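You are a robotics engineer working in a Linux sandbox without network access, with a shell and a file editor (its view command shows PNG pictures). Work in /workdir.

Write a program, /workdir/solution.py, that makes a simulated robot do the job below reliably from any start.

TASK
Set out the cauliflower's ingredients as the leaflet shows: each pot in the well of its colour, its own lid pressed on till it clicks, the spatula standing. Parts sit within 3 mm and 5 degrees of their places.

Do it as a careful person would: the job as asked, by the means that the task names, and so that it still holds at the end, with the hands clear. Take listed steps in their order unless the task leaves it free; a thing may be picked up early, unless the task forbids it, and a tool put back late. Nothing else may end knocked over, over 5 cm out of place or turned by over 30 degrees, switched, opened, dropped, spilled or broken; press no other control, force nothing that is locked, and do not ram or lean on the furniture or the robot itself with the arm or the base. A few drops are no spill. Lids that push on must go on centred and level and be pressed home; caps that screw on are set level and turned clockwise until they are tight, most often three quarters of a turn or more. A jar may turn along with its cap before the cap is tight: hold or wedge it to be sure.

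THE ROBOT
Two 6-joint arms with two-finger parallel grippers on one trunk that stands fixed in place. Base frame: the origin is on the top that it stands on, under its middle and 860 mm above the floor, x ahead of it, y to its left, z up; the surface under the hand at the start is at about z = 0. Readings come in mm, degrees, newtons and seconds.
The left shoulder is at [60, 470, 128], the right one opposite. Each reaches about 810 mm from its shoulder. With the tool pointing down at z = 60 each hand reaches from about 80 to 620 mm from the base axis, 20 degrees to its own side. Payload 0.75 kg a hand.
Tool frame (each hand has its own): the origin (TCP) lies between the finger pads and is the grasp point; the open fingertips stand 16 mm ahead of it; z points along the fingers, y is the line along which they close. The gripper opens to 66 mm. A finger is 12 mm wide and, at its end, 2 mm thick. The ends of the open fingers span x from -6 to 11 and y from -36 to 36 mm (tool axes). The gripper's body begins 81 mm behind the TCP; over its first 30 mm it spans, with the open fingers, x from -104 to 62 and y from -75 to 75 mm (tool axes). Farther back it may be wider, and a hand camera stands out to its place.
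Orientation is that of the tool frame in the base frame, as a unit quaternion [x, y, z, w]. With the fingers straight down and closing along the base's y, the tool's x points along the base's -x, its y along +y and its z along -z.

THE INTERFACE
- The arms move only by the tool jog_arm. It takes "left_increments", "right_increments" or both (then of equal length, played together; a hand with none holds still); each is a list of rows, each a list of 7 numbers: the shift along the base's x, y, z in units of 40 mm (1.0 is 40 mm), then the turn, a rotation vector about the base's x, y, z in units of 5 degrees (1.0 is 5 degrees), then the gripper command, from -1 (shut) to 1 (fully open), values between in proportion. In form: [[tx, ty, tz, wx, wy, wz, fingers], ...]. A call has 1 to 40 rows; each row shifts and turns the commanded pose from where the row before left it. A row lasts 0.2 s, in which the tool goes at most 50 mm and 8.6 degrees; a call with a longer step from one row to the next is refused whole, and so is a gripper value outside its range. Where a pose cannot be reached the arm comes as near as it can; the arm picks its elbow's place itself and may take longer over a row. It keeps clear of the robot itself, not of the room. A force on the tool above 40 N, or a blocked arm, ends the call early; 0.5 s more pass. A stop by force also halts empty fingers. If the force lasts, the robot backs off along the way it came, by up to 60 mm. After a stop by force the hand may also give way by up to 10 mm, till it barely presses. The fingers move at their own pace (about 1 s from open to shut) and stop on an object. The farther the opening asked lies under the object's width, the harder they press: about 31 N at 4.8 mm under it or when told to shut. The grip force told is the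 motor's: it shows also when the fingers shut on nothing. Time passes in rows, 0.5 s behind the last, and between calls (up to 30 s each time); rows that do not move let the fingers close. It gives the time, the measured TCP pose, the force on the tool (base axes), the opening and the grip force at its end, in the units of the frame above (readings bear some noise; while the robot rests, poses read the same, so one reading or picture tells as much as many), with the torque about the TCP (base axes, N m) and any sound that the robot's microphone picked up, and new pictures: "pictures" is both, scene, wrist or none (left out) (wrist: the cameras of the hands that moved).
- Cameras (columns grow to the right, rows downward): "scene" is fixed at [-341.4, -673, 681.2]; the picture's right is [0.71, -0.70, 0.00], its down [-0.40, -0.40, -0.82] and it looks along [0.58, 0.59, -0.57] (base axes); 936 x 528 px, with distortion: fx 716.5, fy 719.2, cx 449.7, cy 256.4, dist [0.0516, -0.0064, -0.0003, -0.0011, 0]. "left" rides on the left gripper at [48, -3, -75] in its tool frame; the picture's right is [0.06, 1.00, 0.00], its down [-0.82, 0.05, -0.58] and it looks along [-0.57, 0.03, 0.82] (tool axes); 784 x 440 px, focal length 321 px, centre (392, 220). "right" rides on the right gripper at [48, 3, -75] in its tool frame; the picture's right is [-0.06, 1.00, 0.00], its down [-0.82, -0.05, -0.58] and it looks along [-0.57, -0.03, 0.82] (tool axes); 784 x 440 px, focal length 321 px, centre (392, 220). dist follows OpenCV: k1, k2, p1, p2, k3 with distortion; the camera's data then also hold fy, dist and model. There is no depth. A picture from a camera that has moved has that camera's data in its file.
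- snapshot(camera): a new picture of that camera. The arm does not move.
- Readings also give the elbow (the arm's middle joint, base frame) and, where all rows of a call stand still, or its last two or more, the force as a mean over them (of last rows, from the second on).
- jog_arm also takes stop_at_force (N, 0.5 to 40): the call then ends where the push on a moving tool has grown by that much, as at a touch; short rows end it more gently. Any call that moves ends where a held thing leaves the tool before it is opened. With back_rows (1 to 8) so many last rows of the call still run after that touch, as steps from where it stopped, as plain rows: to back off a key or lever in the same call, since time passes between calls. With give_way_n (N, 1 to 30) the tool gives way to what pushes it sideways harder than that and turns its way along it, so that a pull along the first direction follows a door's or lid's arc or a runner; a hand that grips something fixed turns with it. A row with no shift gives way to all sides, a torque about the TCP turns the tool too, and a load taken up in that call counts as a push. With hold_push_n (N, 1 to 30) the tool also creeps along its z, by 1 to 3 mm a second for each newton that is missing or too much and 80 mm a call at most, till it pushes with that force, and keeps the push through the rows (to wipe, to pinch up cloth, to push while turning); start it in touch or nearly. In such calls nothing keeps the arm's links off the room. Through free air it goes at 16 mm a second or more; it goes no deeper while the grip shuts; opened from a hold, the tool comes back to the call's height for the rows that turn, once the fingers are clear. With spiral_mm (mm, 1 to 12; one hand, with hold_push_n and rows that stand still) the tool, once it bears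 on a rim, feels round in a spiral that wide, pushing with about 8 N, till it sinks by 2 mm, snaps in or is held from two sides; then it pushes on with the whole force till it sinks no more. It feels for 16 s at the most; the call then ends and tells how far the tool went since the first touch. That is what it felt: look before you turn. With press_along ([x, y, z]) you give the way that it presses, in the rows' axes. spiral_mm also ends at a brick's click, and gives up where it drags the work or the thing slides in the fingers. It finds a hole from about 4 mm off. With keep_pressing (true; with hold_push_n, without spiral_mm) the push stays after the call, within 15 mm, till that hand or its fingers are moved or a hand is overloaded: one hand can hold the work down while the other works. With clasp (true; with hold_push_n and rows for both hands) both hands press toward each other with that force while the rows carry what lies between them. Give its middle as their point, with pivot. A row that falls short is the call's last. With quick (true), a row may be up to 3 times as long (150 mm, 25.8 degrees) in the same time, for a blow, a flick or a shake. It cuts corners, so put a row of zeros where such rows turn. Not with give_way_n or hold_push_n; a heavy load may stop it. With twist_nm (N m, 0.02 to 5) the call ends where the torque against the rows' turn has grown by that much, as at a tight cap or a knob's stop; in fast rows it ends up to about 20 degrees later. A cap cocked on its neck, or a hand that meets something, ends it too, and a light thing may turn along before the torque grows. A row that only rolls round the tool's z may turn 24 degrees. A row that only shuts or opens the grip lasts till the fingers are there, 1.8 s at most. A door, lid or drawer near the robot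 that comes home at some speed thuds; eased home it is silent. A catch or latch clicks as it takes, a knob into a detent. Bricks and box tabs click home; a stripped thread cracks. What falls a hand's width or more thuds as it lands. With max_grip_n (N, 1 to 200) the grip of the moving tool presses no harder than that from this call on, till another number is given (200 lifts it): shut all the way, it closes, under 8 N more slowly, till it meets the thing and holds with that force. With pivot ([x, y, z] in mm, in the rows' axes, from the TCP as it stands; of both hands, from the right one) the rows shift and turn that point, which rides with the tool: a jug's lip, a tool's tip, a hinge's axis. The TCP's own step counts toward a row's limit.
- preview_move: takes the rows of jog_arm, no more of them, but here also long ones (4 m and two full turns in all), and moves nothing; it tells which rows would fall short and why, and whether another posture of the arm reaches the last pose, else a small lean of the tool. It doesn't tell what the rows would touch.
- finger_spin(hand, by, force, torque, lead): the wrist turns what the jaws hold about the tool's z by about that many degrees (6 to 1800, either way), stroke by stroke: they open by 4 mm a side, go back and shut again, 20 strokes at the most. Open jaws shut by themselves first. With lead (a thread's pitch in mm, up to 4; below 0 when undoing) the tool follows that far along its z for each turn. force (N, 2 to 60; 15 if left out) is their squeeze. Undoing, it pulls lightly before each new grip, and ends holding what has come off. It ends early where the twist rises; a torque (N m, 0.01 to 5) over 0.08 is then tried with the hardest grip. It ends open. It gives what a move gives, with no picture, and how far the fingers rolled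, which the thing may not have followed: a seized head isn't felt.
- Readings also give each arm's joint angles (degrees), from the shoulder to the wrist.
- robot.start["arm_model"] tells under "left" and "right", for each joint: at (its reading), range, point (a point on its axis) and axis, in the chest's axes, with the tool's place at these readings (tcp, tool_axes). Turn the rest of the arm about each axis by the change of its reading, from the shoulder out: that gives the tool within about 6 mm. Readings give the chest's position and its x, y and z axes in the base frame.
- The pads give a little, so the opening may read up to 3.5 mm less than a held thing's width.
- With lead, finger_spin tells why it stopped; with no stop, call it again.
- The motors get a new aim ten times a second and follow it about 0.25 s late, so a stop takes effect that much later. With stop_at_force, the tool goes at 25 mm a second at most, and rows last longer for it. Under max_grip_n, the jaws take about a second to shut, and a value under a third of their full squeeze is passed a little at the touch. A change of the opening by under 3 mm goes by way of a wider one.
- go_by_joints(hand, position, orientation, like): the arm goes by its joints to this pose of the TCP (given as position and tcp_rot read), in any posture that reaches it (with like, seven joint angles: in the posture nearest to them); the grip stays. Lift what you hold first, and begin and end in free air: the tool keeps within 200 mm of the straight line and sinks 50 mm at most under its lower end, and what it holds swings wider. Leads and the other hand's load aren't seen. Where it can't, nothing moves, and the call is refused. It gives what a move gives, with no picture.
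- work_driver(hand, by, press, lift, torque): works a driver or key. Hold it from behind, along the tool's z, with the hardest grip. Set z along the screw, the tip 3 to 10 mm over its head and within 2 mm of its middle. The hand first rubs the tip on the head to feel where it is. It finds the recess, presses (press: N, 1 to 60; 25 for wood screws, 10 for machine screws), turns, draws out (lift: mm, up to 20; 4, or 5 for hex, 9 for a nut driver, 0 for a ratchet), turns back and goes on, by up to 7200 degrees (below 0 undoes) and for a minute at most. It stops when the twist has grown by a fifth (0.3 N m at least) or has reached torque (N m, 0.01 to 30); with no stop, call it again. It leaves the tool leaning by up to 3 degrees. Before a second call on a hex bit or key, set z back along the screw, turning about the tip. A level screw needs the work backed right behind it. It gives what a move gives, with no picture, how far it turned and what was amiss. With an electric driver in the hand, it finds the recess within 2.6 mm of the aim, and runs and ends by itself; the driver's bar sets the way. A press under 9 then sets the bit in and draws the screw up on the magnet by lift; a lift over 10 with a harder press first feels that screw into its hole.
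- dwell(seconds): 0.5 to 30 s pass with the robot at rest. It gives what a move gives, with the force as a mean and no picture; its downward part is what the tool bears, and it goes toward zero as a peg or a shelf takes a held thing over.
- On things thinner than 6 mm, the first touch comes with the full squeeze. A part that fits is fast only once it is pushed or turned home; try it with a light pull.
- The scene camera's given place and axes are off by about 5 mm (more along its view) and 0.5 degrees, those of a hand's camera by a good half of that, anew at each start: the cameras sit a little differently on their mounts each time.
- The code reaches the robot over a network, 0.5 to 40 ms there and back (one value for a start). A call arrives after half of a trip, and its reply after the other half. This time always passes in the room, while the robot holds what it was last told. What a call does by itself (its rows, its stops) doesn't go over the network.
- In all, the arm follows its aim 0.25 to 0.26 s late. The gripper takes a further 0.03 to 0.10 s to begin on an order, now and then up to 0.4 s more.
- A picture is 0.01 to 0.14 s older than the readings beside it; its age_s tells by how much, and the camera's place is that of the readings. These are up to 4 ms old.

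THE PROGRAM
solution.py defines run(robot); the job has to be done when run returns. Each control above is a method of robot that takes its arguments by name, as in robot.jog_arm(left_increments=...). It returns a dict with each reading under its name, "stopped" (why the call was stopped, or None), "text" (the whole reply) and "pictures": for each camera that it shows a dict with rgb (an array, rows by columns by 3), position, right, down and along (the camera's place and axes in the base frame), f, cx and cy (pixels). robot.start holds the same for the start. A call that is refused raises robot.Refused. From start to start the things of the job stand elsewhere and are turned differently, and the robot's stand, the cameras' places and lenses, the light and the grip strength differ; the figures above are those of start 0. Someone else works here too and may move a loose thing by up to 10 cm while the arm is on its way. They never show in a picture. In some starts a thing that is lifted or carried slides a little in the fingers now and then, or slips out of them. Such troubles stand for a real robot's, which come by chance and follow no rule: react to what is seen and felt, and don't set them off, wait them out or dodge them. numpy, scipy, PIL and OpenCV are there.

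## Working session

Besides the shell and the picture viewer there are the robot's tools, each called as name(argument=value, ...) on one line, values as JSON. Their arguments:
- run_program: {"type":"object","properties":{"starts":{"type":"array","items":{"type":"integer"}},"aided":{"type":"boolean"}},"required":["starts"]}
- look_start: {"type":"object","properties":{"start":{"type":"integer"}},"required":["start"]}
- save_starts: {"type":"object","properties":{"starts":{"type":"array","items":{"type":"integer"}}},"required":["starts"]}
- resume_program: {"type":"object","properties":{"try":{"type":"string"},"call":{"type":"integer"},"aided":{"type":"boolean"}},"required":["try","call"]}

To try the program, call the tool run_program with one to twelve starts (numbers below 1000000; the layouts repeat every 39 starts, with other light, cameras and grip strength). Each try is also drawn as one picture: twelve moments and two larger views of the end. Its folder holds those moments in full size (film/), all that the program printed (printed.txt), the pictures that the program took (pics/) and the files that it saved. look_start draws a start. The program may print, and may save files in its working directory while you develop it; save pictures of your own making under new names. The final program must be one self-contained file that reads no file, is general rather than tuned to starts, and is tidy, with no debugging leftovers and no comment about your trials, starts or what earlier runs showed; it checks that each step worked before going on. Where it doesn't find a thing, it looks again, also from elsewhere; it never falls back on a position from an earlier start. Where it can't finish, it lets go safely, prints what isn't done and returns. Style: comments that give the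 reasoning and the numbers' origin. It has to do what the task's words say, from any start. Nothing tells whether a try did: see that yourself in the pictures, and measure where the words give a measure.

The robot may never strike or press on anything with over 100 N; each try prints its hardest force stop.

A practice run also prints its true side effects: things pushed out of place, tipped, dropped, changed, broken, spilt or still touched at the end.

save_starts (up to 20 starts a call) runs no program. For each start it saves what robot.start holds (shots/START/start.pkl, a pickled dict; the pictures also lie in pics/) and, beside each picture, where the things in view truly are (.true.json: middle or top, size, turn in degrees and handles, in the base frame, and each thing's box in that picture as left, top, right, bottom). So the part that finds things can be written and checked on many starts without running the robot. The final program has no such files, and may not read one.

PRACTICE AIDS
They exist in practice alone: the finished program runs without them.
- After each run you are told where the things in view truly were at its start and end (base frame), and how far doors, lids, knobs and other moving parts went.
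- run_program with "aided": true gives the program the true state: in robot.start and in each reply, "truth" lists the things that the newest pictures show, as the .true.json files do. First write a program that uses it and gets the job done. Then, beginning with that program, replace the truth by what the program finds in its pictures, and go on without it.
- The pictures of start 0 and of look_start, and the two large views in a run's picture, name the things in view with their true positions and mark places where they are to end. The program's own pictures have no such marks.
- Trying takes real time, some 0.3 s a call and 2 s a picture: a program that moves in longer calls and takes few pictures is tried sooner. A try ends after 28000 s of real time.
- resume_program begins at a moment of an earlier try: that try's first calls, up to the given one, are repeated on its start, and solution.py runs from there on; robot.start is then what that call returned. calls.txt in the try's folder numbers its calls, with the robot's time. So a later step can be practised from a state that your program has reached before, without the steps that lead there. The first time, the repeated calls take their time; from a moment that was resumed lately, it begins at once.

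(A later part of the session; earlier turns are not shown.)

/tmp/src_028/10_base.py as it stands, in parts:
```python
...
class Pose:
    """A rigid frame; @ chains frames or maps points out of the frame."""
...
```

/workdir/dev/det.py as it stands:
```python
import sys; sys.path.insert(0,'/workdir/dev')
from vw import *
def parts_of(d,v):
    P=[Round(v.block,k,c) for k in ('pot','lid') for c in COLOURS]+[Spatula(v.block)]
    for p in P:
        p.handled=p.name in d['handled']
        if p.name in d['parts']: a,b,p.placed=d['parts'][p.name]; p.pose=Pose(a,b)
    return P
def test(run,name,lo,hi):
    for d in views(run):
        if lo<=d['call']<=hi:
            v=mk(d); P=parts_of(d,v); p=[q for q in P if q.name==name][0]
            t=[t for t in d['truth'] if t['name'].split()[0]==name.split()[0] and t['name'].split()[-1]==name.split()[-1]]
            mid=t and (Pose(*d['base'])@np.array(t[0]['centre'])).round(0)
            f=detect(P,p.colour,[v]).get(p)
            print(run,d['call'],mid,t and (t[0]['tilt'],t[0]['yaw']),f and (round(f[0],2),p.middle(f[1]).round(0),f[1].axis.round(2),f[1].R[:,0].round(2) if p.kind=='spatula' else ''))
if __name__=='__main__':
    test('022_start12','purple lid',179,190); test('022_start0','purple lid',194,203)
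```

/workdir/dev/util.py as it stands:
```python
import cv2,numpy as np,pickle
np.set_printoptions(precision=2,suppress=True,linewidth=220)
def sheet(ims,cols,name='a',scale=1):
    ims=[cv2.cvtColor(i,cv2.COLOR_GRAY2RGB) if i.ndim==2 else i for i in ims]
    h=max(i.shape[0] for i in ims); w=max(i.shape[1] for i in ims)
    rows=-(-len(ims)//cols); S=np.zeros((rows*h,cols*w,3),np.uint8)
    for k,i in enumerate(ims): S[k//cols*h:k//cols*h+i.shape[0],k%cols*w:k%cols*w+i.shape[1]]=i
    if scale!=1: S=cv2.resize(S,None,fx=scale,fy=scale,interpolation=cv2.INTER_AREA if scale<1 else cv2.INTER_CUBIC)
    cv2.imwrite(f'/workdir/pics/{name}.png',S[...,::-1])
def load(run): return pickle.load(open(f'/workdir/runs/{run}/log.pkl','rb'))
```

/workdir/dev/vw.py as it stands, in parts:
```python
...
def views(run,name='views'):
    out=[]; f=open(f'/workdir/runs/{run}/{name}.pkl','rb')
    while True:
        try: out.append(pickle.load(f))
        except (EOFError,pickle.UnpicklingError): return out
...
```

run_program(starts=[96,97,98,99,100,101,102,103,104,105], aided=true)

```text
start 96: the program ran to its end; ended at 819 s after 383 calls; force stops 0; side effects: none; picture: runs/028_start96/film.png
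truly, at the start (base frame, mm): orange parmesan pot middle [402.0, 287.0, 32.0], turned -28.0 degrees; yellow butter pot middle [136.0, 206.0, 20.0], turned 166.0 degrees; teal oil pot middle [472.0, 201.0, 25.0], turned 81.0 degrees; purple garlic pot middle [442.0, 357.0, 32.0], turned 92.0 degrees; blue salt pot middle [267.0, 338.0, 32.0], turned -177.0 degrees; red pepper pot middle [400.0, 419.0, 32.0], turned 63.0 degrees; green herbs pot middle [168.0, 355.0, 24.0], turned 0.0 degrees; pink mini spatula middle [405.0, -320.0, 75.0], turned -90.0 degrees; orange parmesan lid middle [165.0, -91.0, 11.0], turned -163.0 degrees; yellow butter lid middle [155.0, -258.0, 8.0], turned 40.0 degrees; teal oil lid middle [316.0, -228.0, 20.0], turned 59.0 degrees; purple garlic lid middle [462.0, -69.0, 13.0], turned 30.0 degrees; blue salt lid middle [504.0, -317.0, 8.0], turned -31.0 degrees; red pepper lid middle [286.0, -322.0, 20.0], turned -147.0 degrees; green herbs lid middle [448.0, -184.0, 20.0], turned 50.0 degrees; walnut prep block middle [320.0, 50.0, 30.0], turned -90.0 degrees
truly, at the end (base frame, mm): orange parmesan pot middle [369.0, 162.0, 52.0], turned -42.0 degrees; yellow butter pot middle [369.0, 83.0, 52.0], turned -169.0 degrees; teal oil pot middle [369.0, 6.0, 52.0], turned 30.0 degrees; purple garlic pot middle [368.0, -65.0, 52.0], turned 52.0 degrees; blue salt pot middle [281.0, 126.0, 52.0], turned -147.0 degrees; red pepper pot middle [280.0, 47.0, 52.0], turned 64.0 degrees; green herbs pot middle [281.0, -25.0, 52.0], turned -48.0 degrees; pink mini spatula middle [276.0, -82.0, 95.0], turned -91.0 degrees; orange parmesan lid middle [369.0, 162.0, 74.0], turned 172.0 degrees; yellow butter lid middle [370.0, 83.0, 74.0],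 turned 70.0 degrees; teal oil lid middle [369.0, 6.0, 74.0], turned 75.0 degrees; purple garlic lid middle [368.0, -65.0, 74.0], turned 137.0 degrees; blue salt lid middle [281.0, 126.0, 74.0], turned -54.0 degrees; red pepper lid middle [280.0, 47.0, 74.0], turned -116.0 degrees; green herbs lid middle [281.0, -25.0, 74.0], turned 70.0 degrees; small mixing bowl middle [425.0, -485.0, 39.0], turned -90.0 degrees
truly, parts that move: hot plate dial turns from 0 (shut) to -240 (open) degrees: -0 at the start, -0 to -0 on the way, -0 at the end; dial turns from 0 (shut) to 355 (open) degrees: 0 at the start, 0 to 0 on the way, 0 at the end
Trouble: the left arm fell short: stopped in row 8 (left hand): the held thing left the tool; the commanded pose is now the measured one
Trouble: test drop of blue pot
Trouble: test drop of pink spatula
All parts are in their places.

start 97: the program ran to its end; ended at 1105 s after 459 calls; force stops 0; side effects: none; picture: runs/028_start97/film.png
truly, at the start (base frame, mm): orange parmesan pot middle [217.0, 348.0, 32.0], turned -142.0 degrees; yellow butter pot middle [166.0, 177.0, 20.0], turned 35.0 degrees; teal oil pot middle [472.0, 285.0, 26.0], turned 85.0 degrees; purple garlic pot middle [469.0, 94.0, 20.0], turned -5.0 degrees; blue salt pot middle [393.0, 231.0, 32.0], turned -83.0 degrees; red pepper pot middle [398.0, 307.0, 32.0], turned -56.0 degrees; green herbs pot middle [147.0, 96.0, 17.0], turned -91.0 degrees; pink mini spatula middle [405.0, -420.0, 75.0], turned -90.0 degrees; orange parmesan lid middle [169.0, -185.0, 14.0], turned 14.0 degrees; yellow butter lid middle [141.0, -343.0, 8.0], turned -106.0 degrees; teal oil lid middle [420.0, -335.0, 20.0], turned 68.0 degrees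; purple garlic lid middle [297.0, -288.0, 20.0], turned 18.0 degrees; blue salt lid middle [459.0, -244.0, 16.0], turned -82.0 degrees; red pepper lid middle [486.0, -316.0, 8.0], turned 87.0 degrees; green herbs lid middle [322.0, -457.0, 20.0], turned -111.0 degrees; walnut prep block middle [320.0, -50.0, 30.0], turned -90.0 degrees
truly, at the end (base frame, mm): orange parmesan pot middle [369.0, 62.0, 52.0], turned -163.0 degrees; yellow butter pot middle [368.0, -17.0, 52.0], turned 43.0 degrees; teal oil pot middle [368.0, -95.0, 52.0], turned 20.0 degrees; purple garlic pot middle [368.0, -167.0, 52.0], turned -48.0 degrees; blue salt pot middle [280.0, 26.0, 52.0], turned -103.0 degrees; red pepper pot middle [280.0, -53.0, 52.0], turned 9.0 degrees; green herbs pot middle [280.0, -126.0, 52.0], turned -122.0 degrees; pink mini spatula middle [274.0, -183.0, 95.0], turned 89.0 degrees; orange parmesan lid middle [369.0, 62.0, 74.0], turned 51.0 degrees; yellow butter lid middle [368.0, -17.0, 74.0], turned -108.0 degrees; teal oil lid middle [368.0, -95.0, 74.0], turned 73.0 degrees; purple garlic lid middle [368.0, -167.0, 74.0], turned 67.0 degrees; blue salt lid middle [280.0, 26.0, 74.0], turned 19.0 degrees; red pepper lid middle [280.0, -53.0, 74.0], turned 146.0 degrees; green herbs lid middle [280.0, -126.0, 74.0], turned -41.0 degrees; steel pot middle [435.0, 585.0, 139.0], turned -90.0 degrees
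truly, parts that move: hot plate dial turns from 0 (shut) to -240 (open) degrees: -0 at the start, -0 to -0 on the way, -0 at the end; dial turns from 0 (shut) to 355 (open) degrees: 0 at the start, 0 to 0 on the way, 0 at the end
Trouble: the left arm fell short: stopped in row 12 (left hand): the held thing left the tool; the commanded pose is now the measured one
Trouble: the red pot is no longer where it was
Trouble: test drop of purple lid
Trouble: test drop of pink spatula
All parts are in their places.

start 98: the program ran to its end; ended at 1901 s after 588 calls; force stops 0; side effects: none; picture: runs/028_start98/film.png
truly, at the start (base frame, mm): orange parmesan pot middle [121.0, 231.0, 27.0], turned -101.0 degrees; yellow butter pot middle [422.0, 300.0, 25.0], turned -98.0 degrees; teal oil pot middle [206.0, 503.0, 32.0], turned -40.0 degrees; purple garlic pot middle [264.0, 322.0, 32.0], turned 180.0 degrees; blue salt pot middle [339.0, 324.0, 32.0], turned -83.0 degrees; red pepper pot middle [423.0, 158.0, 20.0], turned -173.0 degrees; green herbs pot middle [421.0, 241.0, 24.0], turned 77.0 degrees; pink mini spatula middle [355.0, -270.0, 75.0], turned -90.0 degrees; orange parmesan lid middle [87.0, -87.0, 8.0], turned -178.0 degrees; yellow butter lid middle [409.0, -256.0, 16.0], turned 170.0 degrees; teal oil lid middle [121.0, -167.0, 11.0], turned -4.0 degrees; purple garlic lid middle [189.0, -244.0, 20.0], turned 31.0 degrees; blue salt lid middle [299.0, -253.0, 20.0], turned -127.0 degrees; red pepper lid middle [125.0, -255.0, 11.0], turned -108.0 degrees; green herbs lid middle [189.0, -180.0, 20.0], turned -110.0 degrees; walnut prep block middle [270.0, 100.0, 30.0], turned -90.0 degrees
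truly, at the end (base frame, mm): orange parmesan pot middle [319.0, 213.0, 52.0], turned -127.0 degrees; yellow butter pot middle [316.0, 130.0, 60.0], turned -87.0 degrees; teal oil pot middle [319.0, 56.0, 52.0], turned -114.0 degrees; purple garlic pot middle [319.0, -16.0, 52.0], turned 159.0 degrees; blue salt pot middle [230.0, 176.0, 52.0], turned -115.0 degrees; red pepper pot middle [231.0, 97.0, 52.0], turned 167.0 degrees; green herbs pot middle [230.0, 25.0, 52.0], turned -24.0 degrees; pink mini spatula middle [352.0, -141.0, 75.0], turned 1.0 degrees; orange parmesan lid middle [319.0, 213.0, 74.0], turned -143.0 degrees; yellow butter lid middle [421.0, -276.0, 11.0], turned 146.0 degrees; teal oil lid middle [319.0, 56.0, 74.0], turned 45.0 degrees; purple garlic lid middle [319.0, -16.0, 74.0], turned 31.0 degrees; blue salt lid middle [230.0, 176.0, 74.0], turned -89.0 degrees; red pepper lid middle [231.0, 97.0, 74.0], turned -36.0 degrees; green herbs lid middle [230.0, 25.0, 74.0], turned -95.0 degrees; walnut prep block middle [270.0, 100.0, 30.0], turned -90.0 degrees
truly, parts that move: hot plate dial turns from 0 (shut) to -240 (open) degrees: -0 at the start, -0 to -0 on the way, -0 at the end
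Trouble: the left arm fell short: stopped in row 10 (left hand): the held thing left the tool; the commanded pose is now the measured one
Trouble: the left arm fell short: stopped in row 23 (left hand): the held thing left the tool; the commanded pose is now the measured one
Trouble: the yellow pot is no longer where it was
Trouble: the yellow pot is no longer where it was
Trouble: the yellow pot cannot be made out
Trouble: the yellow pot cannot be made out
Trouble: the yellow pot is no longer where it was
Trouble: test drop of blue lid
Trouble: test drop of pink spatula
.py", line 703, in send
    self.read(self.call("jog_arm", **options))
              ~~~~~~~~~^^^^^^^^^^^^^^^^^^^^^^
  File "solution.py", line 577, in call
    reply = getattr(self.robot, control)(**arguments)
  File "solution.py", line 2307, in f
    if _STATE["t"] > 1900: raise RuntimeError("dev time cap")
                           ^^^^^^^^^^^^^^^^^^^^^^^^^^^^^^^^^^
RuntimeError: dev time cap

start 99: the program ran to its end; ended at 951 s after 378 calls; force stops 0; side effects: none; picture: runs/028_start99/film.png
truly, at the start (base frame, mm): orange parmesan pot middle [142.0, 225.0, 20.0], turned -56.0 degrees; yellow butter pot middle [237.0, 416.0, 32.0], turned 176.0 degrees; teal oil pot middle [473.0, 369.0, 20.0], turned -45.0 degrees; purple garlic pot middle [399.0, 379.0, 32.0], turned -25.0 degrees; blue salt pot middle [258.0, 338.0, 32.0], turned -11.0 degrees; red pepper pot middle [399.0, 438.0, 32.0], turned -59.0 degrees; green herbs pot middle [489.0, 112.0, 17.0], turned -86.0 degrees; pink mini spatula middle [405.0, -320.0, 75.0], turned -90.0 degrees; orange parmesan lid middle [245.0, -234.0, 20.0], turned 101.0 degrees; yellow butter lid middle [486.0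, -244.0, 8.0], turned 172.0 degrees; teal oil lid middle [225.0, -321.0, 20.0], turned 149.0 degrees; purple garlic lid middle [449.0, -54.0, 20.0], turned 134.0 degrees; blue salt lid middle [496.0, -328.0, 8.0], turned -63.0 degrees; red pepper lid middle [334.0, -327.0, 20.0], turned 174.0 degrees; green herbs lid middle [476.0, -183.0, 8.0], turned -13.0 degrees; walnut prep block middle [320.0, 50.0, 30.0], turned -90.0 degrees
truly, at the end (base frame, mm): orange parmesan pot middle [369.0, 162.0, 52.0], turned -91.0 degrees; yellow butter pot middle [369.0, 82.0, 52.0], turned 148.0 degrees; teal oil pot middle [368.0, 7.0, 52.0], turned -95.0 degrees; purple garlic pot middle [369.0, -65.0, 52.0], turned -86.0 degrees; blue salt pot middle [281.0, 125.0, 52.0], turned -41.0 degrees; red pepper pot middle [281.0, 47.0, 52.0], turned -59.0 degrees; green herbs pot middle [280.0, -24.0, 52.0], turned -8.0 degrees; pink mini spatula middle [370.0, -130.0, 18.0], turned -92.0 degrees; orange parmesan lid middle [369.0, 162.0, 74.0], turned 123.0 degrees; yellow butter lid middle [369.0, 82.0, 74.0], turned -89.0 degrees; teal oil lid middle [368.0, 7.0, 74.0], turned 169.0 degrees; purple garlic lid middle [369.0, -65.0, 74.0], turned 163.0 degrees; blue salt lid middle [281.0, 125.0, 74.0], turned 122.0 degrees; red pepper lid middle [281.0, 47.0, 74.0], turned -154.0 degrees; green herbs lid middle [280.0, -24.0, 74.0], turned 23.0 degrees; small mixing bowl middle [425.0, -485.0, 39.0], turned -90.0 degrees
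truly, parts that move: hot plate dial turns from 0 (shut) to -240 (open) degrees: -0 at the start, -0 to -0 on the way, -0 at the end; dial turns from 0 (shut) to 355 (open) degrees: 0 at the start, 0 to 0 on the way, 0 at the end
Trouble: the left arm fell short: stopped in row 10 (left hand): the held thing left the tool; the commanded pose is now the measured one
Trouble: test drop of green lid
Trouble: test drop of pink spatula
Trouble: no way to take the pink spatula from where it is
Trouble: no way to take the pink spatula from where it is
Trouble: no way to take the pink spatula from where it is
Trouble: no way to take the pink spatula from where it is
Trouble: no way to take the pink spatula from where it is
Not done: pink spatula

start 100: the program ran to its end; ended at 986 s after 389 calls; force stops 0; side effects: none; picture: runs/028_start100/film.png
truly, at the start (base frame, mm): orange parmesan pot middle [245.0, 210.0, 32.0], turned 64.0 degrees; yellow butter pot middle [349.0, 257.0, 32.0], turned 47.0 degrees; teal oil pot middle [91.0, 307.0, 20.0], turned 19.0 degrees; purple garlic pot middle [418.0, 223.0, 20.0], turned 149.0 degrees; blue salt pot middle [114.0, 235.0, 20.0], turned -120.0 degrees; red pepper pot middle [299.0, 346.0, 32.0], turned -11.0 degrees; green herbs pot middle [432.0, 116.0, 20.0], turned 85.0 degrees; pink mini spatula middle [355.0, -370.0, 75.0], turned -90.0 degrees; orange parmesan lid middle [345.0, -211.0, 20.0], turned 162.0 degrees; yellow butter lid middle [434.0, -264.0, 8.0], turned -86.0 degrees; purple garlic lid middle [421.0, -354.0, 8.0], turned -69.0 degrees; red pepper lid middle [143.0, -131.0, 20.0], turned 79.0 degrees; green herbs lid middle [117.0, -238.0, 8.0], turned 174.0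 degrees; walnut prep block middle [270.0, 0.0, 30.0], turned -90.0 degrees; ingredient board middle [270.0, 0.0, 17.0], turned -90.0 degrees; ingredient leaflet middle [560.0, 0.0, 133.0], turned -90.0 degrees
truly, at the end (base frame, mm): orange parmesan pot middle [319.0, 113.0, 52.0], turned 54.0 degrees; yellow butter pot middle [319.0, 32.0, 52.0], turned 24.0 degrees; teal oil pot middle [318.0, -44.0, 52.0], turned 39.0 degrees; purple garlic pot middle [318.0, -115.0, 52.0], turned 109.0 degrees; blue salt pot middle [230.0, 76.0, 52.0], turned -99.0 degrees; red pepper pot middle [231.0, -4.0, 52.0], turned -56.0 degrees; green herbs pot middle [231.0, -74.0, 52.0], turned 51.0 degrees; pink mini spatula middle [225.0, -133.0, 95.0], turned -90.0 degrees; orange parmesan lid middle [319.0, 113.0, 74.0], turned -148.0 degrees; yellow butter lid middle [319.0, 32.0, 74.0], turned -56.0 degrees; teal oil lid middle [318.0, -44.0, 74.0], turned 5.0 degrees; purple garlic lid middle [318.0, -115.0, 74.0], turned -29.0 degrees; blue salt lid middle [230.0, 75.0, 75.0], turned -26.0 degrees; red pepper lid middle [231.0, -4.0, 74.0], turned 134.0 degrees; green herbs lid middle [231.0, -74.0, 74.0], turned -146.0 degrees; steel pot middle [385.0, 635.0, 139.0], turned -90.0 degrees
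truly, parts that move: hot plate dial turns from 0 (shut) to -240 (open) degrees: -0 at the start, -0 to -0 on the way, -0 at the end
Trouble: test drop of blue lid
Trouble: no way to take the blue lid from where it is
Trouble: no way to take the blue lid from where it is
Trouble: test drop of pink spatula
Trouble: the right arm fell short: stopped in row 8 (right hand): the held thing left the tool; the commanded pose is now the measured one
All parts are in their places.

start 101: the program ran to its end; ended at 1342 s after 540 calls; force stops 0; side effects: none; picture: runs/028_start101/film.png
truly, at the start (base frame, mm): orange parmesan pot middle [230.0, 448.0, 32.0], turned 61.0 degrees; yellow butter pot middle [468.0, 261.0, 26.0], turned 136.0 degrees; teal oil pot middle [167.0, 350.0, 20.0], turned -78.0 degrees; purple garlic pot middle [493.0, 131.0, 17.0], turned 90.0 degrees; blue salt pot middle [143.0, 259.0, 20.0], turned -101.0 degrees; red pepper pot middle [223.0, 305.0, 32.0], turned -91.0 degrees; green herbs pot middle [387.0, 402.0, 32.0], turned -152.0 degrees; pink mini spatula middle [405.0, -320.0, 75.0], turned -90.0 degrees; orange parmesan lid middle [468.0, -92.0, 15.0], turned 85.0 degrees; yellow butter lid middle [207.0, -357.0, 20.0], turned -52.0 degrees; teal oil lid middle [459.0, -333.0, 16.0], turned -97.0 degrees; purple garlic lid middle [177.0, -74.0, 13.0], turned 114.0 degrees; blue salt lid middle [484.0, -232.0, 8.0], turned -94.0 degrees; red pepper lid middle [422.0, -262.0, 20.0], turned -27.0 degrees; walnut prep block middle [320.0, 50.0, 30.0], turned -90.0 degrees; ingredient board middle [320.0, 50.0, 17.0], turned -90.0 degrees
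truly, at the end (base frame, mm): orange parmesan pot middle [369.0, 162.0, 52.0], turned 26.0 degrees; yellow butter pot middle [369.0, 83.0, 52.0], turned 94.0 degrees; teal oil pot middle [368.0, 7.0, 52.0], turned -88.0 degrees; purple garlic pot middle [368.0, -66.0, 52.0], turned -172.0 degrees; blue salt pot middle [281.0, 125.0, 52.0], turned -92.0 degrees; red pepper pot middle [281.0, 47.0, 52.0], turned -100.0 degrees; green herbs pot middle [281.0, -25.0, 52.0], turned 160.0 degrees; pink mini spatula middle [275.0, -83.0, 95.0], turned 91.0 degrees; orange parmesan lid middle [369.0, 162.0, 74.0], turned 42.0 degrees; yellow butter lid middle [369.0, 83.0, 74.0], turned -63.0 degrees; teal oil lid middle [368.0, 7.0, 74.0], turned 86.0 degrees; purple garlic lid middle [368.0, -66.0, 74.0], turned 153.0 degrees; blue salt lid middle [281.0, 125.0, 74.0], turned 1.0 degrees; red pepper lid middle [281.0, 47.0, 74.0], turned 93.0 degrees; green herbs lid middle [281.0, -25.0, 74.0], turned 135.0 degrees; teaspoon middle [275.0, -480.0, 7.0], turned -86.0 degrees
truly, parts that move: hot plate dial turns from 0 (shut) to -240 (open) degrees: -0 at the start, -0 to -0 on the way, -0 at the end
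Trouble: test drop of teal lid
Trouble: test drop of pink spatula
Trouble: the pink spatula is no longer where it was
Trouble: the pink spatula is no longer where it was
All parts are in their places.

start 102: the program ran to its end; ended at 1230 s after 473 calls; force stops 0; side effects: lid pepper on the floor; picture: runs/028_start102/film.png
truly, at the start (base frame, mm): orange parmesan pot middle [193.0, 336.0, 32.0], turned -106.0 degrees; yellow butter pot middle [88.0, 169.0, 20.0], turned -151.0 degrees; teal oil pot middle [394.0, 349.0, 32.0], turned -87.0 degrees; purple garlic pot middle [422.0, 60.0, 24.0], turned -133.0 degrees; blue salt pot middle [213.0, 200.0, 32.0], turned -37.0 degrees; red pepper pot middle [426.0, 282.0, 20.0], turned 118.0 degrees; green herbs pot middle [333.0, 376.0, 32.0], turned 164.0 degrees; pink mini spatula middle [355.0, -370.0, 75.0], turned -90.0 degrees; orange parmesan lid middle [430.0, -269.0, 8.0], turned 170.0 degrees; yellow butter lid middle [335.0, -281.0, 20.0], turned 173.0 degrees; teal oil lid middle [202.0, -365.0, 20.0], turned 114.0 degrees; purple garlic lid middle [396.0, -120.0, 20.0], turned 12.0 degrees; blue salt lid middle [161.0, -253.0, 20.0], turned -139.0 degrees; green herbs lid middle [441.0, -373.0, 8.0], turned -125.0 degrees; walnut prep block middle [270.0, 0.0, 30.0], turned -90.0 degrees; ingredient board middle [270.0, 0.0, 17.0], turned -90.0 degrees
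truly, at the end (base frame, mm): orange parmesan pot middle [318.0, 112.0, 52.0], turned -125.0 degrees; yellow butter pot middle [319.0, 32.0, 52.0], turned -101.0 degrees; teal oil pot middle [319.0, -44.0, 52.0], turned -137.0 degrees; purple garlic pot middle [318.0, -117.0, 52.0], turned 165.0 degrees; blue salt pot middle [230.0, 74.0, 52.0], turned -36.0 degrees; red pepper pot middle [230.0, -5.0, 52.0], turned 73.0 degrees; green herbs pot middle [230.0, -74.0, 52.0], turned 70.0 degrees; pink mini spatula middle [225.0, -133.0, 95.0], turned -89.0 degrees; orange parmesan lid middle [318.0, 112.0, 74.0], turned -120.0 degrees; yellow butter lid middle [319.0, 32.0, 74.0], turned 162.0 degrees; teal oil lid middle [319.0, -44.0, 74.0], turned 135.0 degrees; purple garlic lid middle [318.0, -117.0, 74.0], turned 52.0 degrees; blue salt lid middle [230.0, 74.0, 74.0], turned -124.0 degrees; green herbs lid middle [230.0, -74.0, 74.0], turned -95.0 degrees; steel pot middle [385.0, 635.0, 139.0], turned -90.0 degrees; small mixing bowl middle [375.0, -535.0, 39.0], turned -90.0 degrees
truly, parts that move: hot plate dial turns from 0 (shut) to -240 (open) degrees: -0 at the start, -0 to -0 on the way, -0 at the end; dial turns from 0 (shut) to 355 (open) degrees: 0 at the start, 0 to 0 on the way, 0 at the end
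Trouble: the yellow pot is no longer where it was
Trouble: test drop of red lid
Trouble: the red lid is not to be found
Trouble: the red lid is not to be found
Trouble: test drop of pink spatula
Trouble: the red lid is not to be found
Trouble: the red lid is not to be found
Trouble: the red lid is not to be found
Not done: red lid

start 103: the program ran to its end; ended at 1900 s after 702 calls; force stops 0; side effects: mini spatula is still touched; picture: runs/028_start103/film.png
truly, at the start (base frame, mm): orange parmesan pot middle [161.0, 106.0, 20.0], turned -168.0 degrees; yellow butter pot middle [175.0, 261.0, 27.0], turned 101.0 degrees; teal oil pot middle [336.0, 198.0, 32.0], turned 98.0 degrees; purple garlic pot middle [430.0, 226.0, 32.0], turned 150.0 degrees; blue salt pot middle [249.0, 283.0, 32.0], turned 78.0 degrees; red pepper pot middle [448.0, 295.0, 32.0], turned -108.0 degrees; green herbs pot middle [389.0, 327.0, 32.0], turned -86.0 degrees; pink mini spatula middle [405.0, -420.0, 75.0], turned -90.0 degrees; orange parmesan lid middle [321.0, -421.0, 20.0], turned 122.0 degrees; yellow butter lid middle [141.0, -274.0, 8.0], turned 41.0 degrees; teal oil lid middle [303.0, -327.0, 20.0], turned 111.0 degrees; purple garlic lid middle [418.0, -287.0, 20.0], turned 93.0 degrees; red pepper lid middle [459.0, -400.0, 14.0], turned -135.0 degrees; green herbs lid middle [137.0, -203.0, 8.0], turned -32.0 degrees; walnut prep block middle [320.0, -50.0, 30.0], turned -90.0 degrees; ingredient board middle [320.0, -50.0, 17.0], turned -90.0 degrees
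truly, at the end (base frame, mm): orange parmesan pot middle [-18.0, 91.0, 27.0], turned 167.0 degrees; yellow butter pot middle [369.0, -17.0, 52.0], turned 53.0 degrees; teal oil pot middle [369.0, -94.0, 52.0], turned 118.0 degrees; purple garlic pot middle [368.0, -167.0, 52.0], turned 88.0 degrees; blue salt pot middle [280.0, 26.0, 52.0], turned 68.0 degrees; red pepper pot middle [281.0, -55.0, 52.0], turned -173.0 degrees; green herbs pot middle [281.0, -125.0, 52.0], turned 179.0 degrees; pink mini spatula middle [378.0, -305.0, 143.0], turned -38.0 degrees; orange parmesan lid middle [321.0, -421.0, 20.0], turned 122.0 degrees; yellow butter lid middle [369.0, -17.0, 74.0], turned 30.0 degrees; teal oil lid middle [369.0, -95.0, 74.0], turned 126.0 degrees; purple garlic lid middle [368.0, -167.0, 74.0], turned 108.0 degrees; blue salt lid middle [280.0, 26.0, 74.0], turned -175.0 degrees; red pepper lid middle [281.0, -55.0, 74.0], turned -86.0 degrees; green herbs lid middle [281.0, -125.0, 74.0], turned -40.0 degrees; walnut prep block middle [320.0, -50.0, 30.0], turned -90.0 degrees
truly, parts that move: hot plate dial turns from 0 (shut) to -240 (open) degrees: -0 at the start, -0 to -0 on the way, -0 at the end; dial turns from 0 (shut) to 355 (open) degrees: 0 at the start, 0 to 0 on the way, 0 at the end
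Trouble: test drop of orange pot
Trouble: the orange pot is no longer where it was
Trouble: the orange pot is no longer where it was
Trouble: the orange pot is no longer where it was
Trouble: the left arm fell short: stopped in row 18 (left hand): the arm was blocked; the commanded pose is now the measured one
Trouble: the left arm fell short: stopped in row 18 (left hand): the arm was blocked; the commanded pose is now the measured one
Trouble: the left arm fell short: stopped in row 18 (left hand): the arm was blocked; the commanded pose is now the measured one
Trouble: the left arm fell short: stopped in row 16 (left hand): the arm was blocked; the commanded pose is now the measured one
Trouble: the left arm fell short: stopped in row 15 (left hand): the arm was blocked; the commanded pose is now the measured one
Trouble: the left arm fell short: stopped in row 15 (left hand): the arm was blocked; the commanded pose is now the measured one
Trouble: the fingers did not get down round the green pot
Trouble: the fingers did not get down round the blue lid
Trouble: the fingers did not get down round the blue lid
Trouble: the fingers did not get down round the blue lid
Trouble: the fingers did not get down round the blue lid
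Trouble: the fingers did not get down round the blue lid
Trouble: test drop of pink spatula
.py", line 703, in send
    self.read(self.call("jog_arm", **options))
              ~~~~~~~~~^^^^^^^^^^^^^^^^^^^^^^
  File "solution.py", line 577, in call
    reply = getattr(self.robot, control)(**arguments)
  File "solution.py", line 2307, in f
    if _STATE["t"] > 1900: raise RuntimeError("dev time cap")
                           ^^^^^^^^^^^^^^^^^^^^^^^^^^^^^^^^^^
RuntimeError: dev time cap

start 104: the program ran to its end; ended at 838 s after 468 calls; force stops 0; side effects: none; picture: runs/028_start104/film.png
truly, at the start (base frame, mm): orange parmesan pot middle [106.0, 193.0, 20.0], turned 114.0 degrees; yellow butter pot middle [389.0, 377.0, 32.0], turned 159.0 degrees; teal oil pot middle [415.0, 147.0, 27.0], turned 165.0 degrees; purple garlic pot middle [226.0, 267.0, 32.0], turned -137.0 degrees; blue salt pot middle [122.0, 336.0, 26.0], turned 43.0 degrees; red pepper pot middle [444.0, 300.0, 20.0], turned 159.0 degrees; green herbs pot middle [388.0, 231.0, 32.0], turned 160.0 degrees; pink mini spatula middle [355.0, -370.0, 75.0], turned -90.0 degrees; orange parmesan lid middle [256.0, -364.0, 20.0], turned 70.0 degrees; teal oil lid middle [113.0, -236.0, 8.0], turned 139.0 degrees; purple garlic lid middle [191.0, -383.0, 20.0], turned 90.0 degrees; blue salt lid middle [256.0, -258.0, 20.0], turned -84.0 degrees; red pepper lid middle [131.0, -148.0, 14.0], turned 15.0 degrees; green herbs lid middle [410.0, -351.0, 14.0], turned 98.0 degrees; walnut prep block middle [270.0, 0.0, 30.0], turned -90.0 degrees; ingredient board middle [270.0, 0.0, 17.0], turned -90.0 degrees
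truly, at the end (base frame, mm): orange parmesan pot middle [318.0, 113.0, 52.0], turned 166.0 degrees; yellow butter pot middle [318.0, 33.0, 52.0], turned 159.0 degrees; teal oil pot middle [319.0, -44.0, 52.0], turned 166.0 degrees; purple garlic pot middle [319.0, -116.0, 52.0], turned -167.0 degrees; blue salt pot middle [231.0, 76.0, 52.0], turned 33.0 degrees; red pepper pot middle [231.0, -4.0, 52.0], turned 98.0 degrees; green herbs pot middle [231.0, -74.0, 52.0], turned 125.0 degrees; pink mini spatula middle [225.0, -133.0, 95.0], turned 89.0 degrees; orange parmesan lid middle [319.0, 113.0, 75.0], turned 74.0 degrees; yellow butter lid middle [318.0, 33.0, 74.0], turned 90.0 degrees; teal oil lid middle [319.0, -44.0, 74.0], turned 179.0 degrees; purple garlic lid middle [319.0, -116.0, 74.0], turned 119.0 degrees; blue salt lid middle [231.0, 76.0, 74.0], turned -59.0 degrees; red pepper lid middle [231.0, -4.0, 74.0], turned 86.0 degrees; green herbs lid middle [231.0, -74.0, 74.0], turned 161.0 degrees; steel pot middle [385.0, 635.0, 139.0], turned -90.0 degrees
truly, parts that move: dial turns from 0 (shut) to 355 (open) degrees: 0 at the start, 0 to 0 on the way, 0 at the end; hot plate dial turns from 0 (shut) to -240 (open) degrees: -0 at the start, -0 to -0 on the way, -0 at the end
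Trouble: test drop of orange pot
Trouble: test drop of pink spatula
All parts are in their places.

start 105: the program ran to its end; ended at 966 s after 447 calls; force stops 0; side effects: none; picture: runs/028_start105/film.png
truly, at the start (base frame, mm): orange parmesan pot middle [435.0, 287.0, 20.0], turned 160.0 degrees; yellow butter pot middle [347.0, 368.0, 32.0], turned -180.0 degrees; teal oil pot middle [162.0, 377.0, 32.0], turned -105.0 degrees; purple garlic pot middle [441.0, 220.0, 17.0], turned 93.0 degrees; blue salt pot middle [159.0, 259.0, 32.0], turned -139.0 degrees; red pepper pot middle [267.0, 329.0, 32.0], turned -120.0 degrees; green herbs pot middle [334.0, 245.0, 32.0], turned -26.0 degrees; pink mini spatula middle [355.0, -370.0, 75.0], turned -90.0 degrees; orange parmesan lid middle [444.0, -315.0, 8.0], turned -110.0 degrees; yellow butter lid middle [308.0, -386.0, 20.0], turned 12.0 degrees; teal oil lid middle [176.0, -364.0, 20.0], turned 139.0 degrees; purple garlic lid middle [203.0, -229.0, 20.0], turned 169.0 degrees; blue salt lid middle [289.0, -290.0, 20.0], turned -149.0 degrees; red pepper lid middle [101.0, -300.0, 8.0], turned -37.0 degrees; green herbs lid middle [104.0, -174.0, 8.0], turned -57.0 degrees; small mixing bowl middle [375.0, -535.0, 39.0], turned -90.0 degrees
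truly, at the end (base frame, mm): orange parmesan pot middle [319.0, 113.0, 52.0], turned 129.0 degrees; yellow butter pot middle [319.0, 32.0, 52.0], turned 178.0 degrees; teal oil pot middle [318.0, -43.0, 52.0], turned -124.0 degrees; purple garlic pot middle [319.0, -117.0, 52.0], turned -33.0 degrees; blue salt pot middle [231.0, 75.0, 52.0], turned -140.0 degrees; red pepper pot middle [231.0, -4.0, 52.0], turned -165.0 degrees; green herbs pot middle [230.0, -74.0, 52.0], turned -165.0 degrees; pink mini spatula middle [226.0, -132.0, 95.0], turned -90.0 degrees; orange parmesan lid middle [319.0, 113.0, 74.0], turned -2.0 degrees; yellow butter lid middle [319.0, 32.0, 74.0], turned 52.0 degrees; teal oil lid middle [318.0, -43.0, 74.0], turned 159.0 degrees; purple garlic lid middle [319.0, -117.0, 74.0], turned 170.0 degrees; blue salt lid middle [231.0, 75.0, 74.0], turned -85.0 degrees; red pepper lid middle [231.0, -4.0, 74.0], turned -42.0 degrees; green herbs lid middle [230.0, -74.0, 74.0], turned -62.0 degrees; steel pot middle [385.0, 635.0, 139.0], turned -90.0 degrees
truly, parts that move: hot plate dial turns from 0 (shut) to -240 (open) degrees: -0 at the start, -0 to -0 on the way, -0 at the end; dial turns from 0 (shut) to 355 (open) degrees: 0 at the start, 0 to 0 on the way, 0 at the end
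Trouble: test drop of green pot
Trouble: test drop of pink spatula
All parts are in their places.
```

```bash
cd /workdir && cp dev/final_025.py solution.py && md5sum solution.py && ls runs/028_start98 && grep -n "yellow" runs/028_start98/notes.txt | cut -c1-190 | head -70
```

```text
59e4f50cc206abc13413b1d11f37ff4d  solution.py
calls.txt
film
film.png
moves.pkl
notes.txt
pics
printed.txt
solution.py
views.pkl
26:[25 76s] found yellow pot 0.72 [152.01 200.35 24.89] [0.35 0. 0.94]
27:[25 76s] found yellow lid 0.83 [ 138.31 -356.3 15.14] [ 0.55 -0. 0.84]
89:[75 167s] locate yellow pot 0.71 4 [152.31 200.38 25.05] [ 0.34 -0. 0.94] 0.90
91:[76 171s] locate yellow pot 0.75 4 [152.53 200.37 25.19] [0.33 0. 0.94] 0.90
92:[76 171s] plan yellow pot left 24.00 [158.24 200.58 42.82] [ 0.06 -0.14 -0.99] [47.74 32.44 70.53] [ 0.2 -0.35 -0.91] True
94:[77 177s] hover yellow pot 0.78 [ 0.06 -0.06 0.56] [0.33 0. 0.94]
102:[86 190s] search yellow pot 0.66 [157.82 196.27 20.05] [0. 0. 1.]
104:[87 194s] locate yellow pot 0.71 2 [157.9 196.3 20.15] [ 0. -0. 1.] 0.76
105:[87 194s] plan yellow pot left 0.00 [159.83 194. 38.15] [-0. 0. -1.] [50.12 29.88 70. ] [-0. 0. -1.] True
107:[88 198s] hover yellow pot 0.67 [ 0.3 -0.03 -0.11] [ 0. -0. 1.]
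115:[97 214s] search yellow pot 0 None
117:[98 218s] search yellow pot 0 None
119:[99 223s] search yellow pot 0 None
121:[100 231s] search yellow pot 0 None
123:[101 237s] search yellow pot 0.43 [39.61 33.06 66.82] [ 0.33 -0.82 -0.46]
125:[102 243s] search yellow pot 0.45 [41.98 38.81 69.98] [ 0.79 -0.61 -0. ]
127:[103 247s] search yellow pot 0 None
129:[104 250s] search yellow pot 0 None
131:[105 256s] search yellow pot 0 None
134:[107 265s] search yellow pot 0.51 [38.52 28.99 59.16] [-0.08 -0.59 0.81]
136:[108 269s] search yellow pot 0 None
138:[109 274s] search yellow pot 0.43 [40.04 28.55 58.75] [-0.18 -0.58 0.79]
140:[110 280s] search yellow pot 0.40 [44.56 25.1 60.74] [ 0.56 0.43 -0.71]
142:[111 285s] search yellow pot 0.54 [43.41 15.11 71.38] [-0.5 -0.49 0.71]
145:[113 293s] locate yellow pot 0 1 None 0.52
147:[114 297s] locate yellow pot 0 1 None 0.37
149:[115 301s] search yellow pot 0 None
151:[116 306s] search yellow pot 0 None
153:[117 310s] search yellow pot 0 None
155:[118 316s] search yellow pot 0 None
157:[119 321s] search yellow pot 0 None
159:[120 326s] search yellow pot 0.51 [42.07 45.03 79.45] [ 0.61 -0.7 -0.37]
161:[121 330s] search yellow pot 0.48 [43.9 33.3 61.13] [ 0.85 -0.47 0.24]
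163:[122 333s] search yellow pot 0.48 [43.9 33.3 61.13] [ 0.85 -0.47 0.24]
165:[123 338s] search yellow pot 0.48 [43.9 33.3 61.13] [ 0.85 -0.47 0.24]
168:[125 348s] search yellow pot 0.45 [37.83 23.99 65.56] [-0.06 -0.55 0.83]
170:[126 352s] search yellow pot 0 None
172:[127 357s] search yellow pot 0.43 [40.9 28.28 57.39] [-0.23 -0.55 0.8 ]
174:[128 362s] search yellow pot 0.48 [46.12 25.96 59.06] [-0.52 -0.46 0.72]
176:[129 367s] search yellow pot 0.55 [43.7 16.12 70.31] [-0.5 -0.49 0.72]
179:[131 377s] locate yellow pot 0 1 None 0.63
181:[132 382s] locate yellow pot 0 1 None 0.50
183:[133 385s] search yellow pot 0 None
185:[134 389s] search yellow pot 0 None
187:[135 394s] search yellow pot 0 None
189:[136 400s] search yellow pot 0 None
191:[137 405s] search yellow pot 0.42 [38.58 33.39 67.94] [ 0.3 -0.84 -0.45]
193:[138 410s] search yellow pot 0.54 [42.94 39.16 71.45] [-0.81 0.21 -0.54]
195:[139 418s] locate yellow pot 0.58 1 [49.21 32.18 65.83] [-0.78 0.62 -0.1 ] 0.74
197:[140 423s] locate yellow pot 0 1 None 0.78
198:[140 423s] plan yellow pot left -44.00 [39.61 38.03 73.05] [ 0.69 -0.4 -0.61] [ -1.59 210. 42.39] [-0.69 0. -0.72] False
200:[141 427s] hover yellow pot 0.07 [-0.29 -0.21 -0.28] [-0.78 0.62 -0.09]
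201:[141 427s] TROUBLE the yellow pot is no longer where it was
203:[146 436s] search yellow pot 0 None
205:[147 440s] search yellow pot 0 None
207:[148 444s] search yellow pot 0 None
209:[149 452s] search yellow pot 0 None
211:[150 457s] search yellow pot 0.42 [38.72 33.63 68.11] [ 0.29 -0.88 -0.38]
213:[151 462s] search yellow pot 0.49 [41.72 45.42 79.93] [ 0.61 -0.7 -0.38]
215:[152 466s] search yellow pot 0.53 [44.01 34.73 62.71] [ 0.85 -0.46 0.26]
217:[153 470s] locate yellow pot 0 1 None 0.89
219:[154 474s] locate yellow pot 0.48 1 [28.36 39.06 77.75] [0.46 0. 0.89] 0.75
221:[155 479s] locate yellow pot 0 1 None 0.48
223:[156 483s] search yellow pot 0 None
225:[157 487s] search yellow pot 0 None
227:[158 492s] search yellow pot 0 None
229:[159 499s] search yellow pot 0 None
231:[160 504s] search yellow pot 0 None
233:[161 509s] search yellow pot 0.49 [41.96 45.23 79.81] [ 0.61 -0.7 -0.38]
235:[162 513s] search yellow pot 0.47 [43.98 34.3 62.12] [ 0.84 -0.48 0.25]
```

```bash
cd /workdir && cat dev/vw.py | head -60; cat dev/fd.py; cat dev/dbg.py
```

```text
import sys,pickle,glob,cv2,numpy as np
sys.path.insert(0,'/workdir/dev')
from util import *
exec(''.join(open(f).read() for f in sorted(glob.glob('/workdir/src/*.py'))).replace('#dbg',''))
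def note(*a): pass
def keep_view(*a): pass
def keep_move(*a): pass
def views(run,name='views'):
    out=[]; f=open(f'/workdir/runs/{run}/{name}.pkl','rb')
    while True:
        try: out.append(pickle.load(f))
        except (EOFError,pickle.UnpicklingError): return out
def mk(d):
    rgb=cv2.imdecode(d['png'],1); f=d.get('f',(321.1,392,220))
    v=View(dict(rgb=rgb,f=f[0],cx=f[1],cy=f[2]),Pose(*d['pose']),d['balance']); v.mount=Pose(*d['mount']); v.raw=rgb
    v.hand=v.pose@v.mount.inverse(); v.block=Block(Pose(*d['block'])) if 'block' in d else Block(); v.call=d['call']
    for side in (-1,1):
        for hull in FINGER_HULLS: v.cover(v.clear,v.hand@((hull+[0,d['width']/2,0])*[1,side,1]),4)
    return v
def part(name,block=None):
    c,k=name.split(); block=block or Block(); return Spatula(block) if k=='spatula' else Round(block,k,c)
def dots(v,pts,im,col,s=1):
    for q in v.project(pts):
        if abs(q).max()<5000: cv2.circle(im,tuple(np.round((q+.5)*s-.5).astype(int).tolist()),1,col,-1)
def draw(v,p,pose,im,col=(255,255,255),s=1):
    if p.kind=='spatula': return dots(v,pose@p.shape,im,col,s)
    for r,z in ((p.radius,0),(p.radius,-p.side)): dots(v,pose@(spokes(EZ,40)*r+z*EZ),im,col,s)
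def rings(v,im,s=1):
    for c in WELLS: dots(v,v.block.ring(c,count=32),im,(0,0,0),s)
def show(run,calls,cols=2,scale=1,crop=None,overlay=True):
    ims=[]
    for d in views(run):
        if d['call'] in calls:
            v=mk(d); im=v.raw.copy()
            if overlay:
                rings(v,im)
                for n,(p,R,pl) in d['parts'].items():
                    if not(d['held'] and d['held'][0]==n): draw(v,part(n),Pose(p,R),im,(255,0,255))
                if d['held']: draw(v,part(d['held'][0]),v.hand@Pose(*d['held'][1:]),im)
            if crop: im=im[crop[1]:crop[3],crop[0]:crop[2]].copy()
            cv2.putText(im,str(d['call']),(4,16),0,.55,(255,255,0),2); ims.append(im)
    sheet(ims,cols,'a',scale)
if __name__=='__main__':
    a=sys.argv; show(a[1],[int(x) for x in a[2].split(',')],int(a[3]) if len(a)>3 else 2,float(a[4]) if len(a)>4 else 1,overlay='raw' not in a)
"""detect a fallen part in consecutive recorded views: fd.py RUN NAME FIRST LAST ..."""
import sys; sys.path.insert(0,'/workdir/dev')
from det import *
import time
np.set_printoptions(precision=2,suppress=True,linewidth=200)
def one(a):
    run,name,lo,hi=a; prev=[]; out=[]
    for d in views(run):
        if int(lo)<=d['call']<=int(hi):
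            v=mk(d); P=parts_of(d,v); p=[q for q in P if q.name==name][0]; t0=time.process_time()
            t=[t for t in d['truth'] if t['name'].split()[0]==name.split()[0] and t['name'].split()[-1]==name.split()[-1]]
            prev=prev[-2:]+[v]; f=detect(P,p.colour,prev).get(p)
            out.append((run,d['call'],t and (Pose(*d['base'])@np.array(t[0]['centre'])).round(0),t and t[0]['tilt'],f and '%.2f %s %s'%(f[0],p.middle(f[1]).round(0),f[1].axis.round(2)),'%.0fs'%(time.process_time()-t0)))
    return out
if __name__=='__main__':
    from multiprocessing import Pool
    A=sys.argv[1:]
    with Pool(2) as pool:
        for R in pool.imap(one,[A[k:k+4] for k in range(0,len(A),4)]):
            for r in R: print(*r)


import pickle, time, traceback
np.set_printoptions(precision=2, suppress=True, linewidth=400)
_LOG = open("notes.txt", "w"); _VIEWS = open("views.pkl", "wb"); _MOVES = open("moves.pkl", "wb"); _STATE = dict(calls=0, t=0, truth={})
def _fmt(a):
    if isinstance(a, (float, np.floating)): return "%.2f" % a
    if isinstance(a, tuple): return " ".join(map(_fmt, a))
    return " ".join(str(a).split())
def note(*a):
    print("[%d %.0fs]" % (_STATE["calls"], _STATE["t"]), *map(_fmt, a), file=_LOG, flush=True)
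def keep_move(arm, q, before, free, rest, rows, run):
    pickle.dump(dict(call=_STATE["calls"], t=_STATE["t"], side=arm.side, goal=q, before=before, q=arm.q, free=free, rest=rest, rows=rows, run=run, drag=arm.drag, trim=arm.trim.copy(), cmd=arm.linkage.inverse(arm.aim)[0], levers=arm.levers(q), held=arm.opening == 0), _MOVES); _MOVES.flush()
def keep_view(job, arm, view, count):
    _STATE["job"] = job
    pickle.dump(dict(call=_STATE["calls"], side=arm.side, pose=(view.pose.p, view.pose.R), mount=(view.mount.p, view.mount.R), width=arm.width, balance=arm.balance.copy(), count=count,
        png=cv2.imencode(".png", arm.picture["rgb"])[1], f=(arm.picture["f"], arm.picture["cx"], arm.picture["cy"]), truth=arm.reply.get("truth"), base=(job.calibration.base.p, job.calibration.base.R),
        held=job.grip and (job.grip.part.name, job.grip.held.p, job.grip.held.R), block=(job.block.pose.p, job.block.pose.R), local=arm.local, handled=[p.name for p in job.parts if p.handled],
        parts={p.name: (p.pose.p, p.pose.R, p.placed) for p in job.parts if p.pose is not None}), _VIEWS); _VIEWS.flush()
class _Spy:
    def __init__(s, robot): s._r = robot; s.start = robot.start; s.Refused = robot.Refused
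    def __getattr__(s, n):
        def f(*a, **k):
            r = getattr(s._r, n)(*a, **k); _STATE["calls"] += 1; _STATE["t"] = r.get("time", _STATE["t"])
            if _STATE["t"] > 1900: raise RuntimeError("dev time cap")
            odd = [l for l in r["text"].split("\n") if not l.startswith(("time", "left_", "right_", "chest", "left joints", "right joints", "pictures", "truth", "stops so far", "taken"))]
            if odd: note("  >>", [l[:130] for l in odd])
            return r
        return f
_run = run
def run(robot):
    t = time.time(); c = time.process_time()
    try: _run(_Spy(robot))
    except Exception: note(traceback.format_exc()[-900:]); print(traceback.format_exc()[-400:])
    note("end", "real %.0f cpu %.0f" % (time.time() - t, time.process_time() - c))
```

```bash
cd /workdir && sed -n 92,116p runs/028_start98/notes.txt | cut -c1-200; python3 - <<'E'
import sys; sys.path.insert(0,'dev')
from vw import *
for d in views('028_start98'):
    if d['call'] in (97,101,107,111,113,114,131,132,139,140,153,154,155):
        t=[t for t in d['truth'] if t['name'].startswith('yellow') and t['name'].endswith('pot')]
        print(d['call'],d['side'],t and (Pose(*d['base'])@np.array(t[0]['centre'])).round(1),t and {k:v for k,v in t[0].items() if k not in('name','centre')})
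E
python3 dev/vw.py 028_start98 97,111,113,114,139,140,153,154 2 0.8 raw
```

```text
[76 171s] plan yellow pot left 24.00 [158.24 200.58 42.82] [ 0.06 -0.14 -0.99] [47.74 32.44 70.53] [ 0.2 -0.35 -0.91] True
[76 171s] route 0.00 16
[77 177s] hover yellow pot 0.78 [ 0.06 -0.06 0.56] [0.33 0. 0.94]
[78 179s] settle [-0.65 0.91 0.18]
[79 180s] at grasp [ 0.21 -0.13 -0.09] [-0.1 -0.03 0.03]
[80 181s] gripped 42.80 32.90 [0.13 0.6 0.51]
[80 181s] route 0.00 25
[81 184s] >> ['stopped in row 10 (left hand): the held thing left the tool; the commanded pose is now the measured one']
[81 184s] TROUBLE the left arm fell short: stopped in row 10 (left hand): the held thing left the tool; the commanded pose is now the measured one
[85 188s] route 0.00 5
[86 190s] search yellow pot 0.66 [157.82 196.27 20.05] [0. 0. 1.]
[86 190s] route 0.00 6
[87 194s] locate yellow pot 0.71 2 [157.9 196.3 20.15] [ 0. -0. 1.] 0.76
[87 194s] plan yellow pot left 0.00 [159.83 194. 38.15] [-0. 0. -1.] [50.12 29.88 70. ] [-0. 0. -1.] True
[87 194s] route 0.00 11
[88 198s] hover yellow pot 0.67 [ 0.3 -0.03 -0.11] [ 0. -0. 1.]
[89 200s] settle [ 0.53 -1.19 0.35]
[90 201s] at grasp [-0.81 -0.58 0.3 ] [0.1 0.17 0.29]
[91 202s] gripped 42.90 32.70 [ 1.05 -1.25 1.11]
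[91 202s] route 0.02 22
[92 208s] >> ['stopped in row 23 (left hand): the held thing left the tool; the commanded pose is now the measured one']
[92 208s] TROUBLE the left arm fell short: stopped in row 23 (left hand): the held thing left the tool; the commanded pose is now the measured one
[96 212s] route 0.00 5
[97 214s] search yellow pot 0 None
[97 214s] route 0.00 12
97 left [41.3 26.7 60. ] {'size': [44.0, 44.0, 40.0], 'yaw': -87.0, 'tilt': 52, 'foot_top_z': [24.0, 96.0]}
101 left [41.4 26.7 60. ] {'size': [44.0, 44.0, 40.0], 'yaw': -87.0, 'tilt': 52, 'foot_top_z': [24.0, 96.0]}
107 right [41.3 26.7 60. ] {'size': [44.0, 44.0, 40.0], 'yaw': -87.0, 'tilt': 52, 'foot_top_z': [24.0, 96.0]}
111 right [41.3 26.6 60. ] {'size': [44.0, 44.0, 40.0], 'yaw': -87.0, 'tilt': 52, 'foot_top_z': [24.0, 96.0]}
113 left [41.3 26.7 60. ] {'size': [44.0, 44.0, 40.0], 'yaw': -87.0, 'tilt': 52, 'foot_top_z': [24.0, 96.0]}
114 left [41.3 26.6 60. ] {'size': [44.0, 44.0, 40.0], 'yaw': -87.0, 'tilt': 52, 'foot_top_z': [24.0, 96.0]}
131 left [41.2 26.6 60. ] {'size': [44.0, 44.0, 40.0], 'yaw': -87.0, 'tilt': 52, 'foot_top_z': [24.0, 96.0]}
132 left [41.2 26.6 60. ] {'size': [44.0, 44.0, 40.0], 'yaw': -87.0, 'tilt': 52, 'foot_top_z': [24.0, 96.0]}
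139 left [41.2 26.6 60. ] {'size': [44.0, 44.0, 40.0], 'yaw': -87.0, 'tilt': 52, 'foot_top_z': [24.0, 96.0]}
140 left [41.2 26.6 60. ] {'size': [44.0, 44.0, 40.0], 'yaw': -87.0, 'tilt': 52, 'foot_top_z': [24.0, 96.0]}
153 left [41.2 26.6 60. ] {'size': [44.0, 44.0, 40.0], 'yaw': -87.0, 'tilt': 52, 'foot_top_z': [24.0, 96.0]}
154 left [41.2 26.6 60. ] {'size': [44.0, 44.0, 40.0], 'yaw': -87.0, 'tilt': 52, 'foot_top_z': [24.0, 96.0]}
155 left [41.2 26.6 60. ] {'size': [44.0, 44.0, 40.0], 'yaw': -87.0, 'tilt': 52, 'foot_top_z': [24.0, 96.0]}
```

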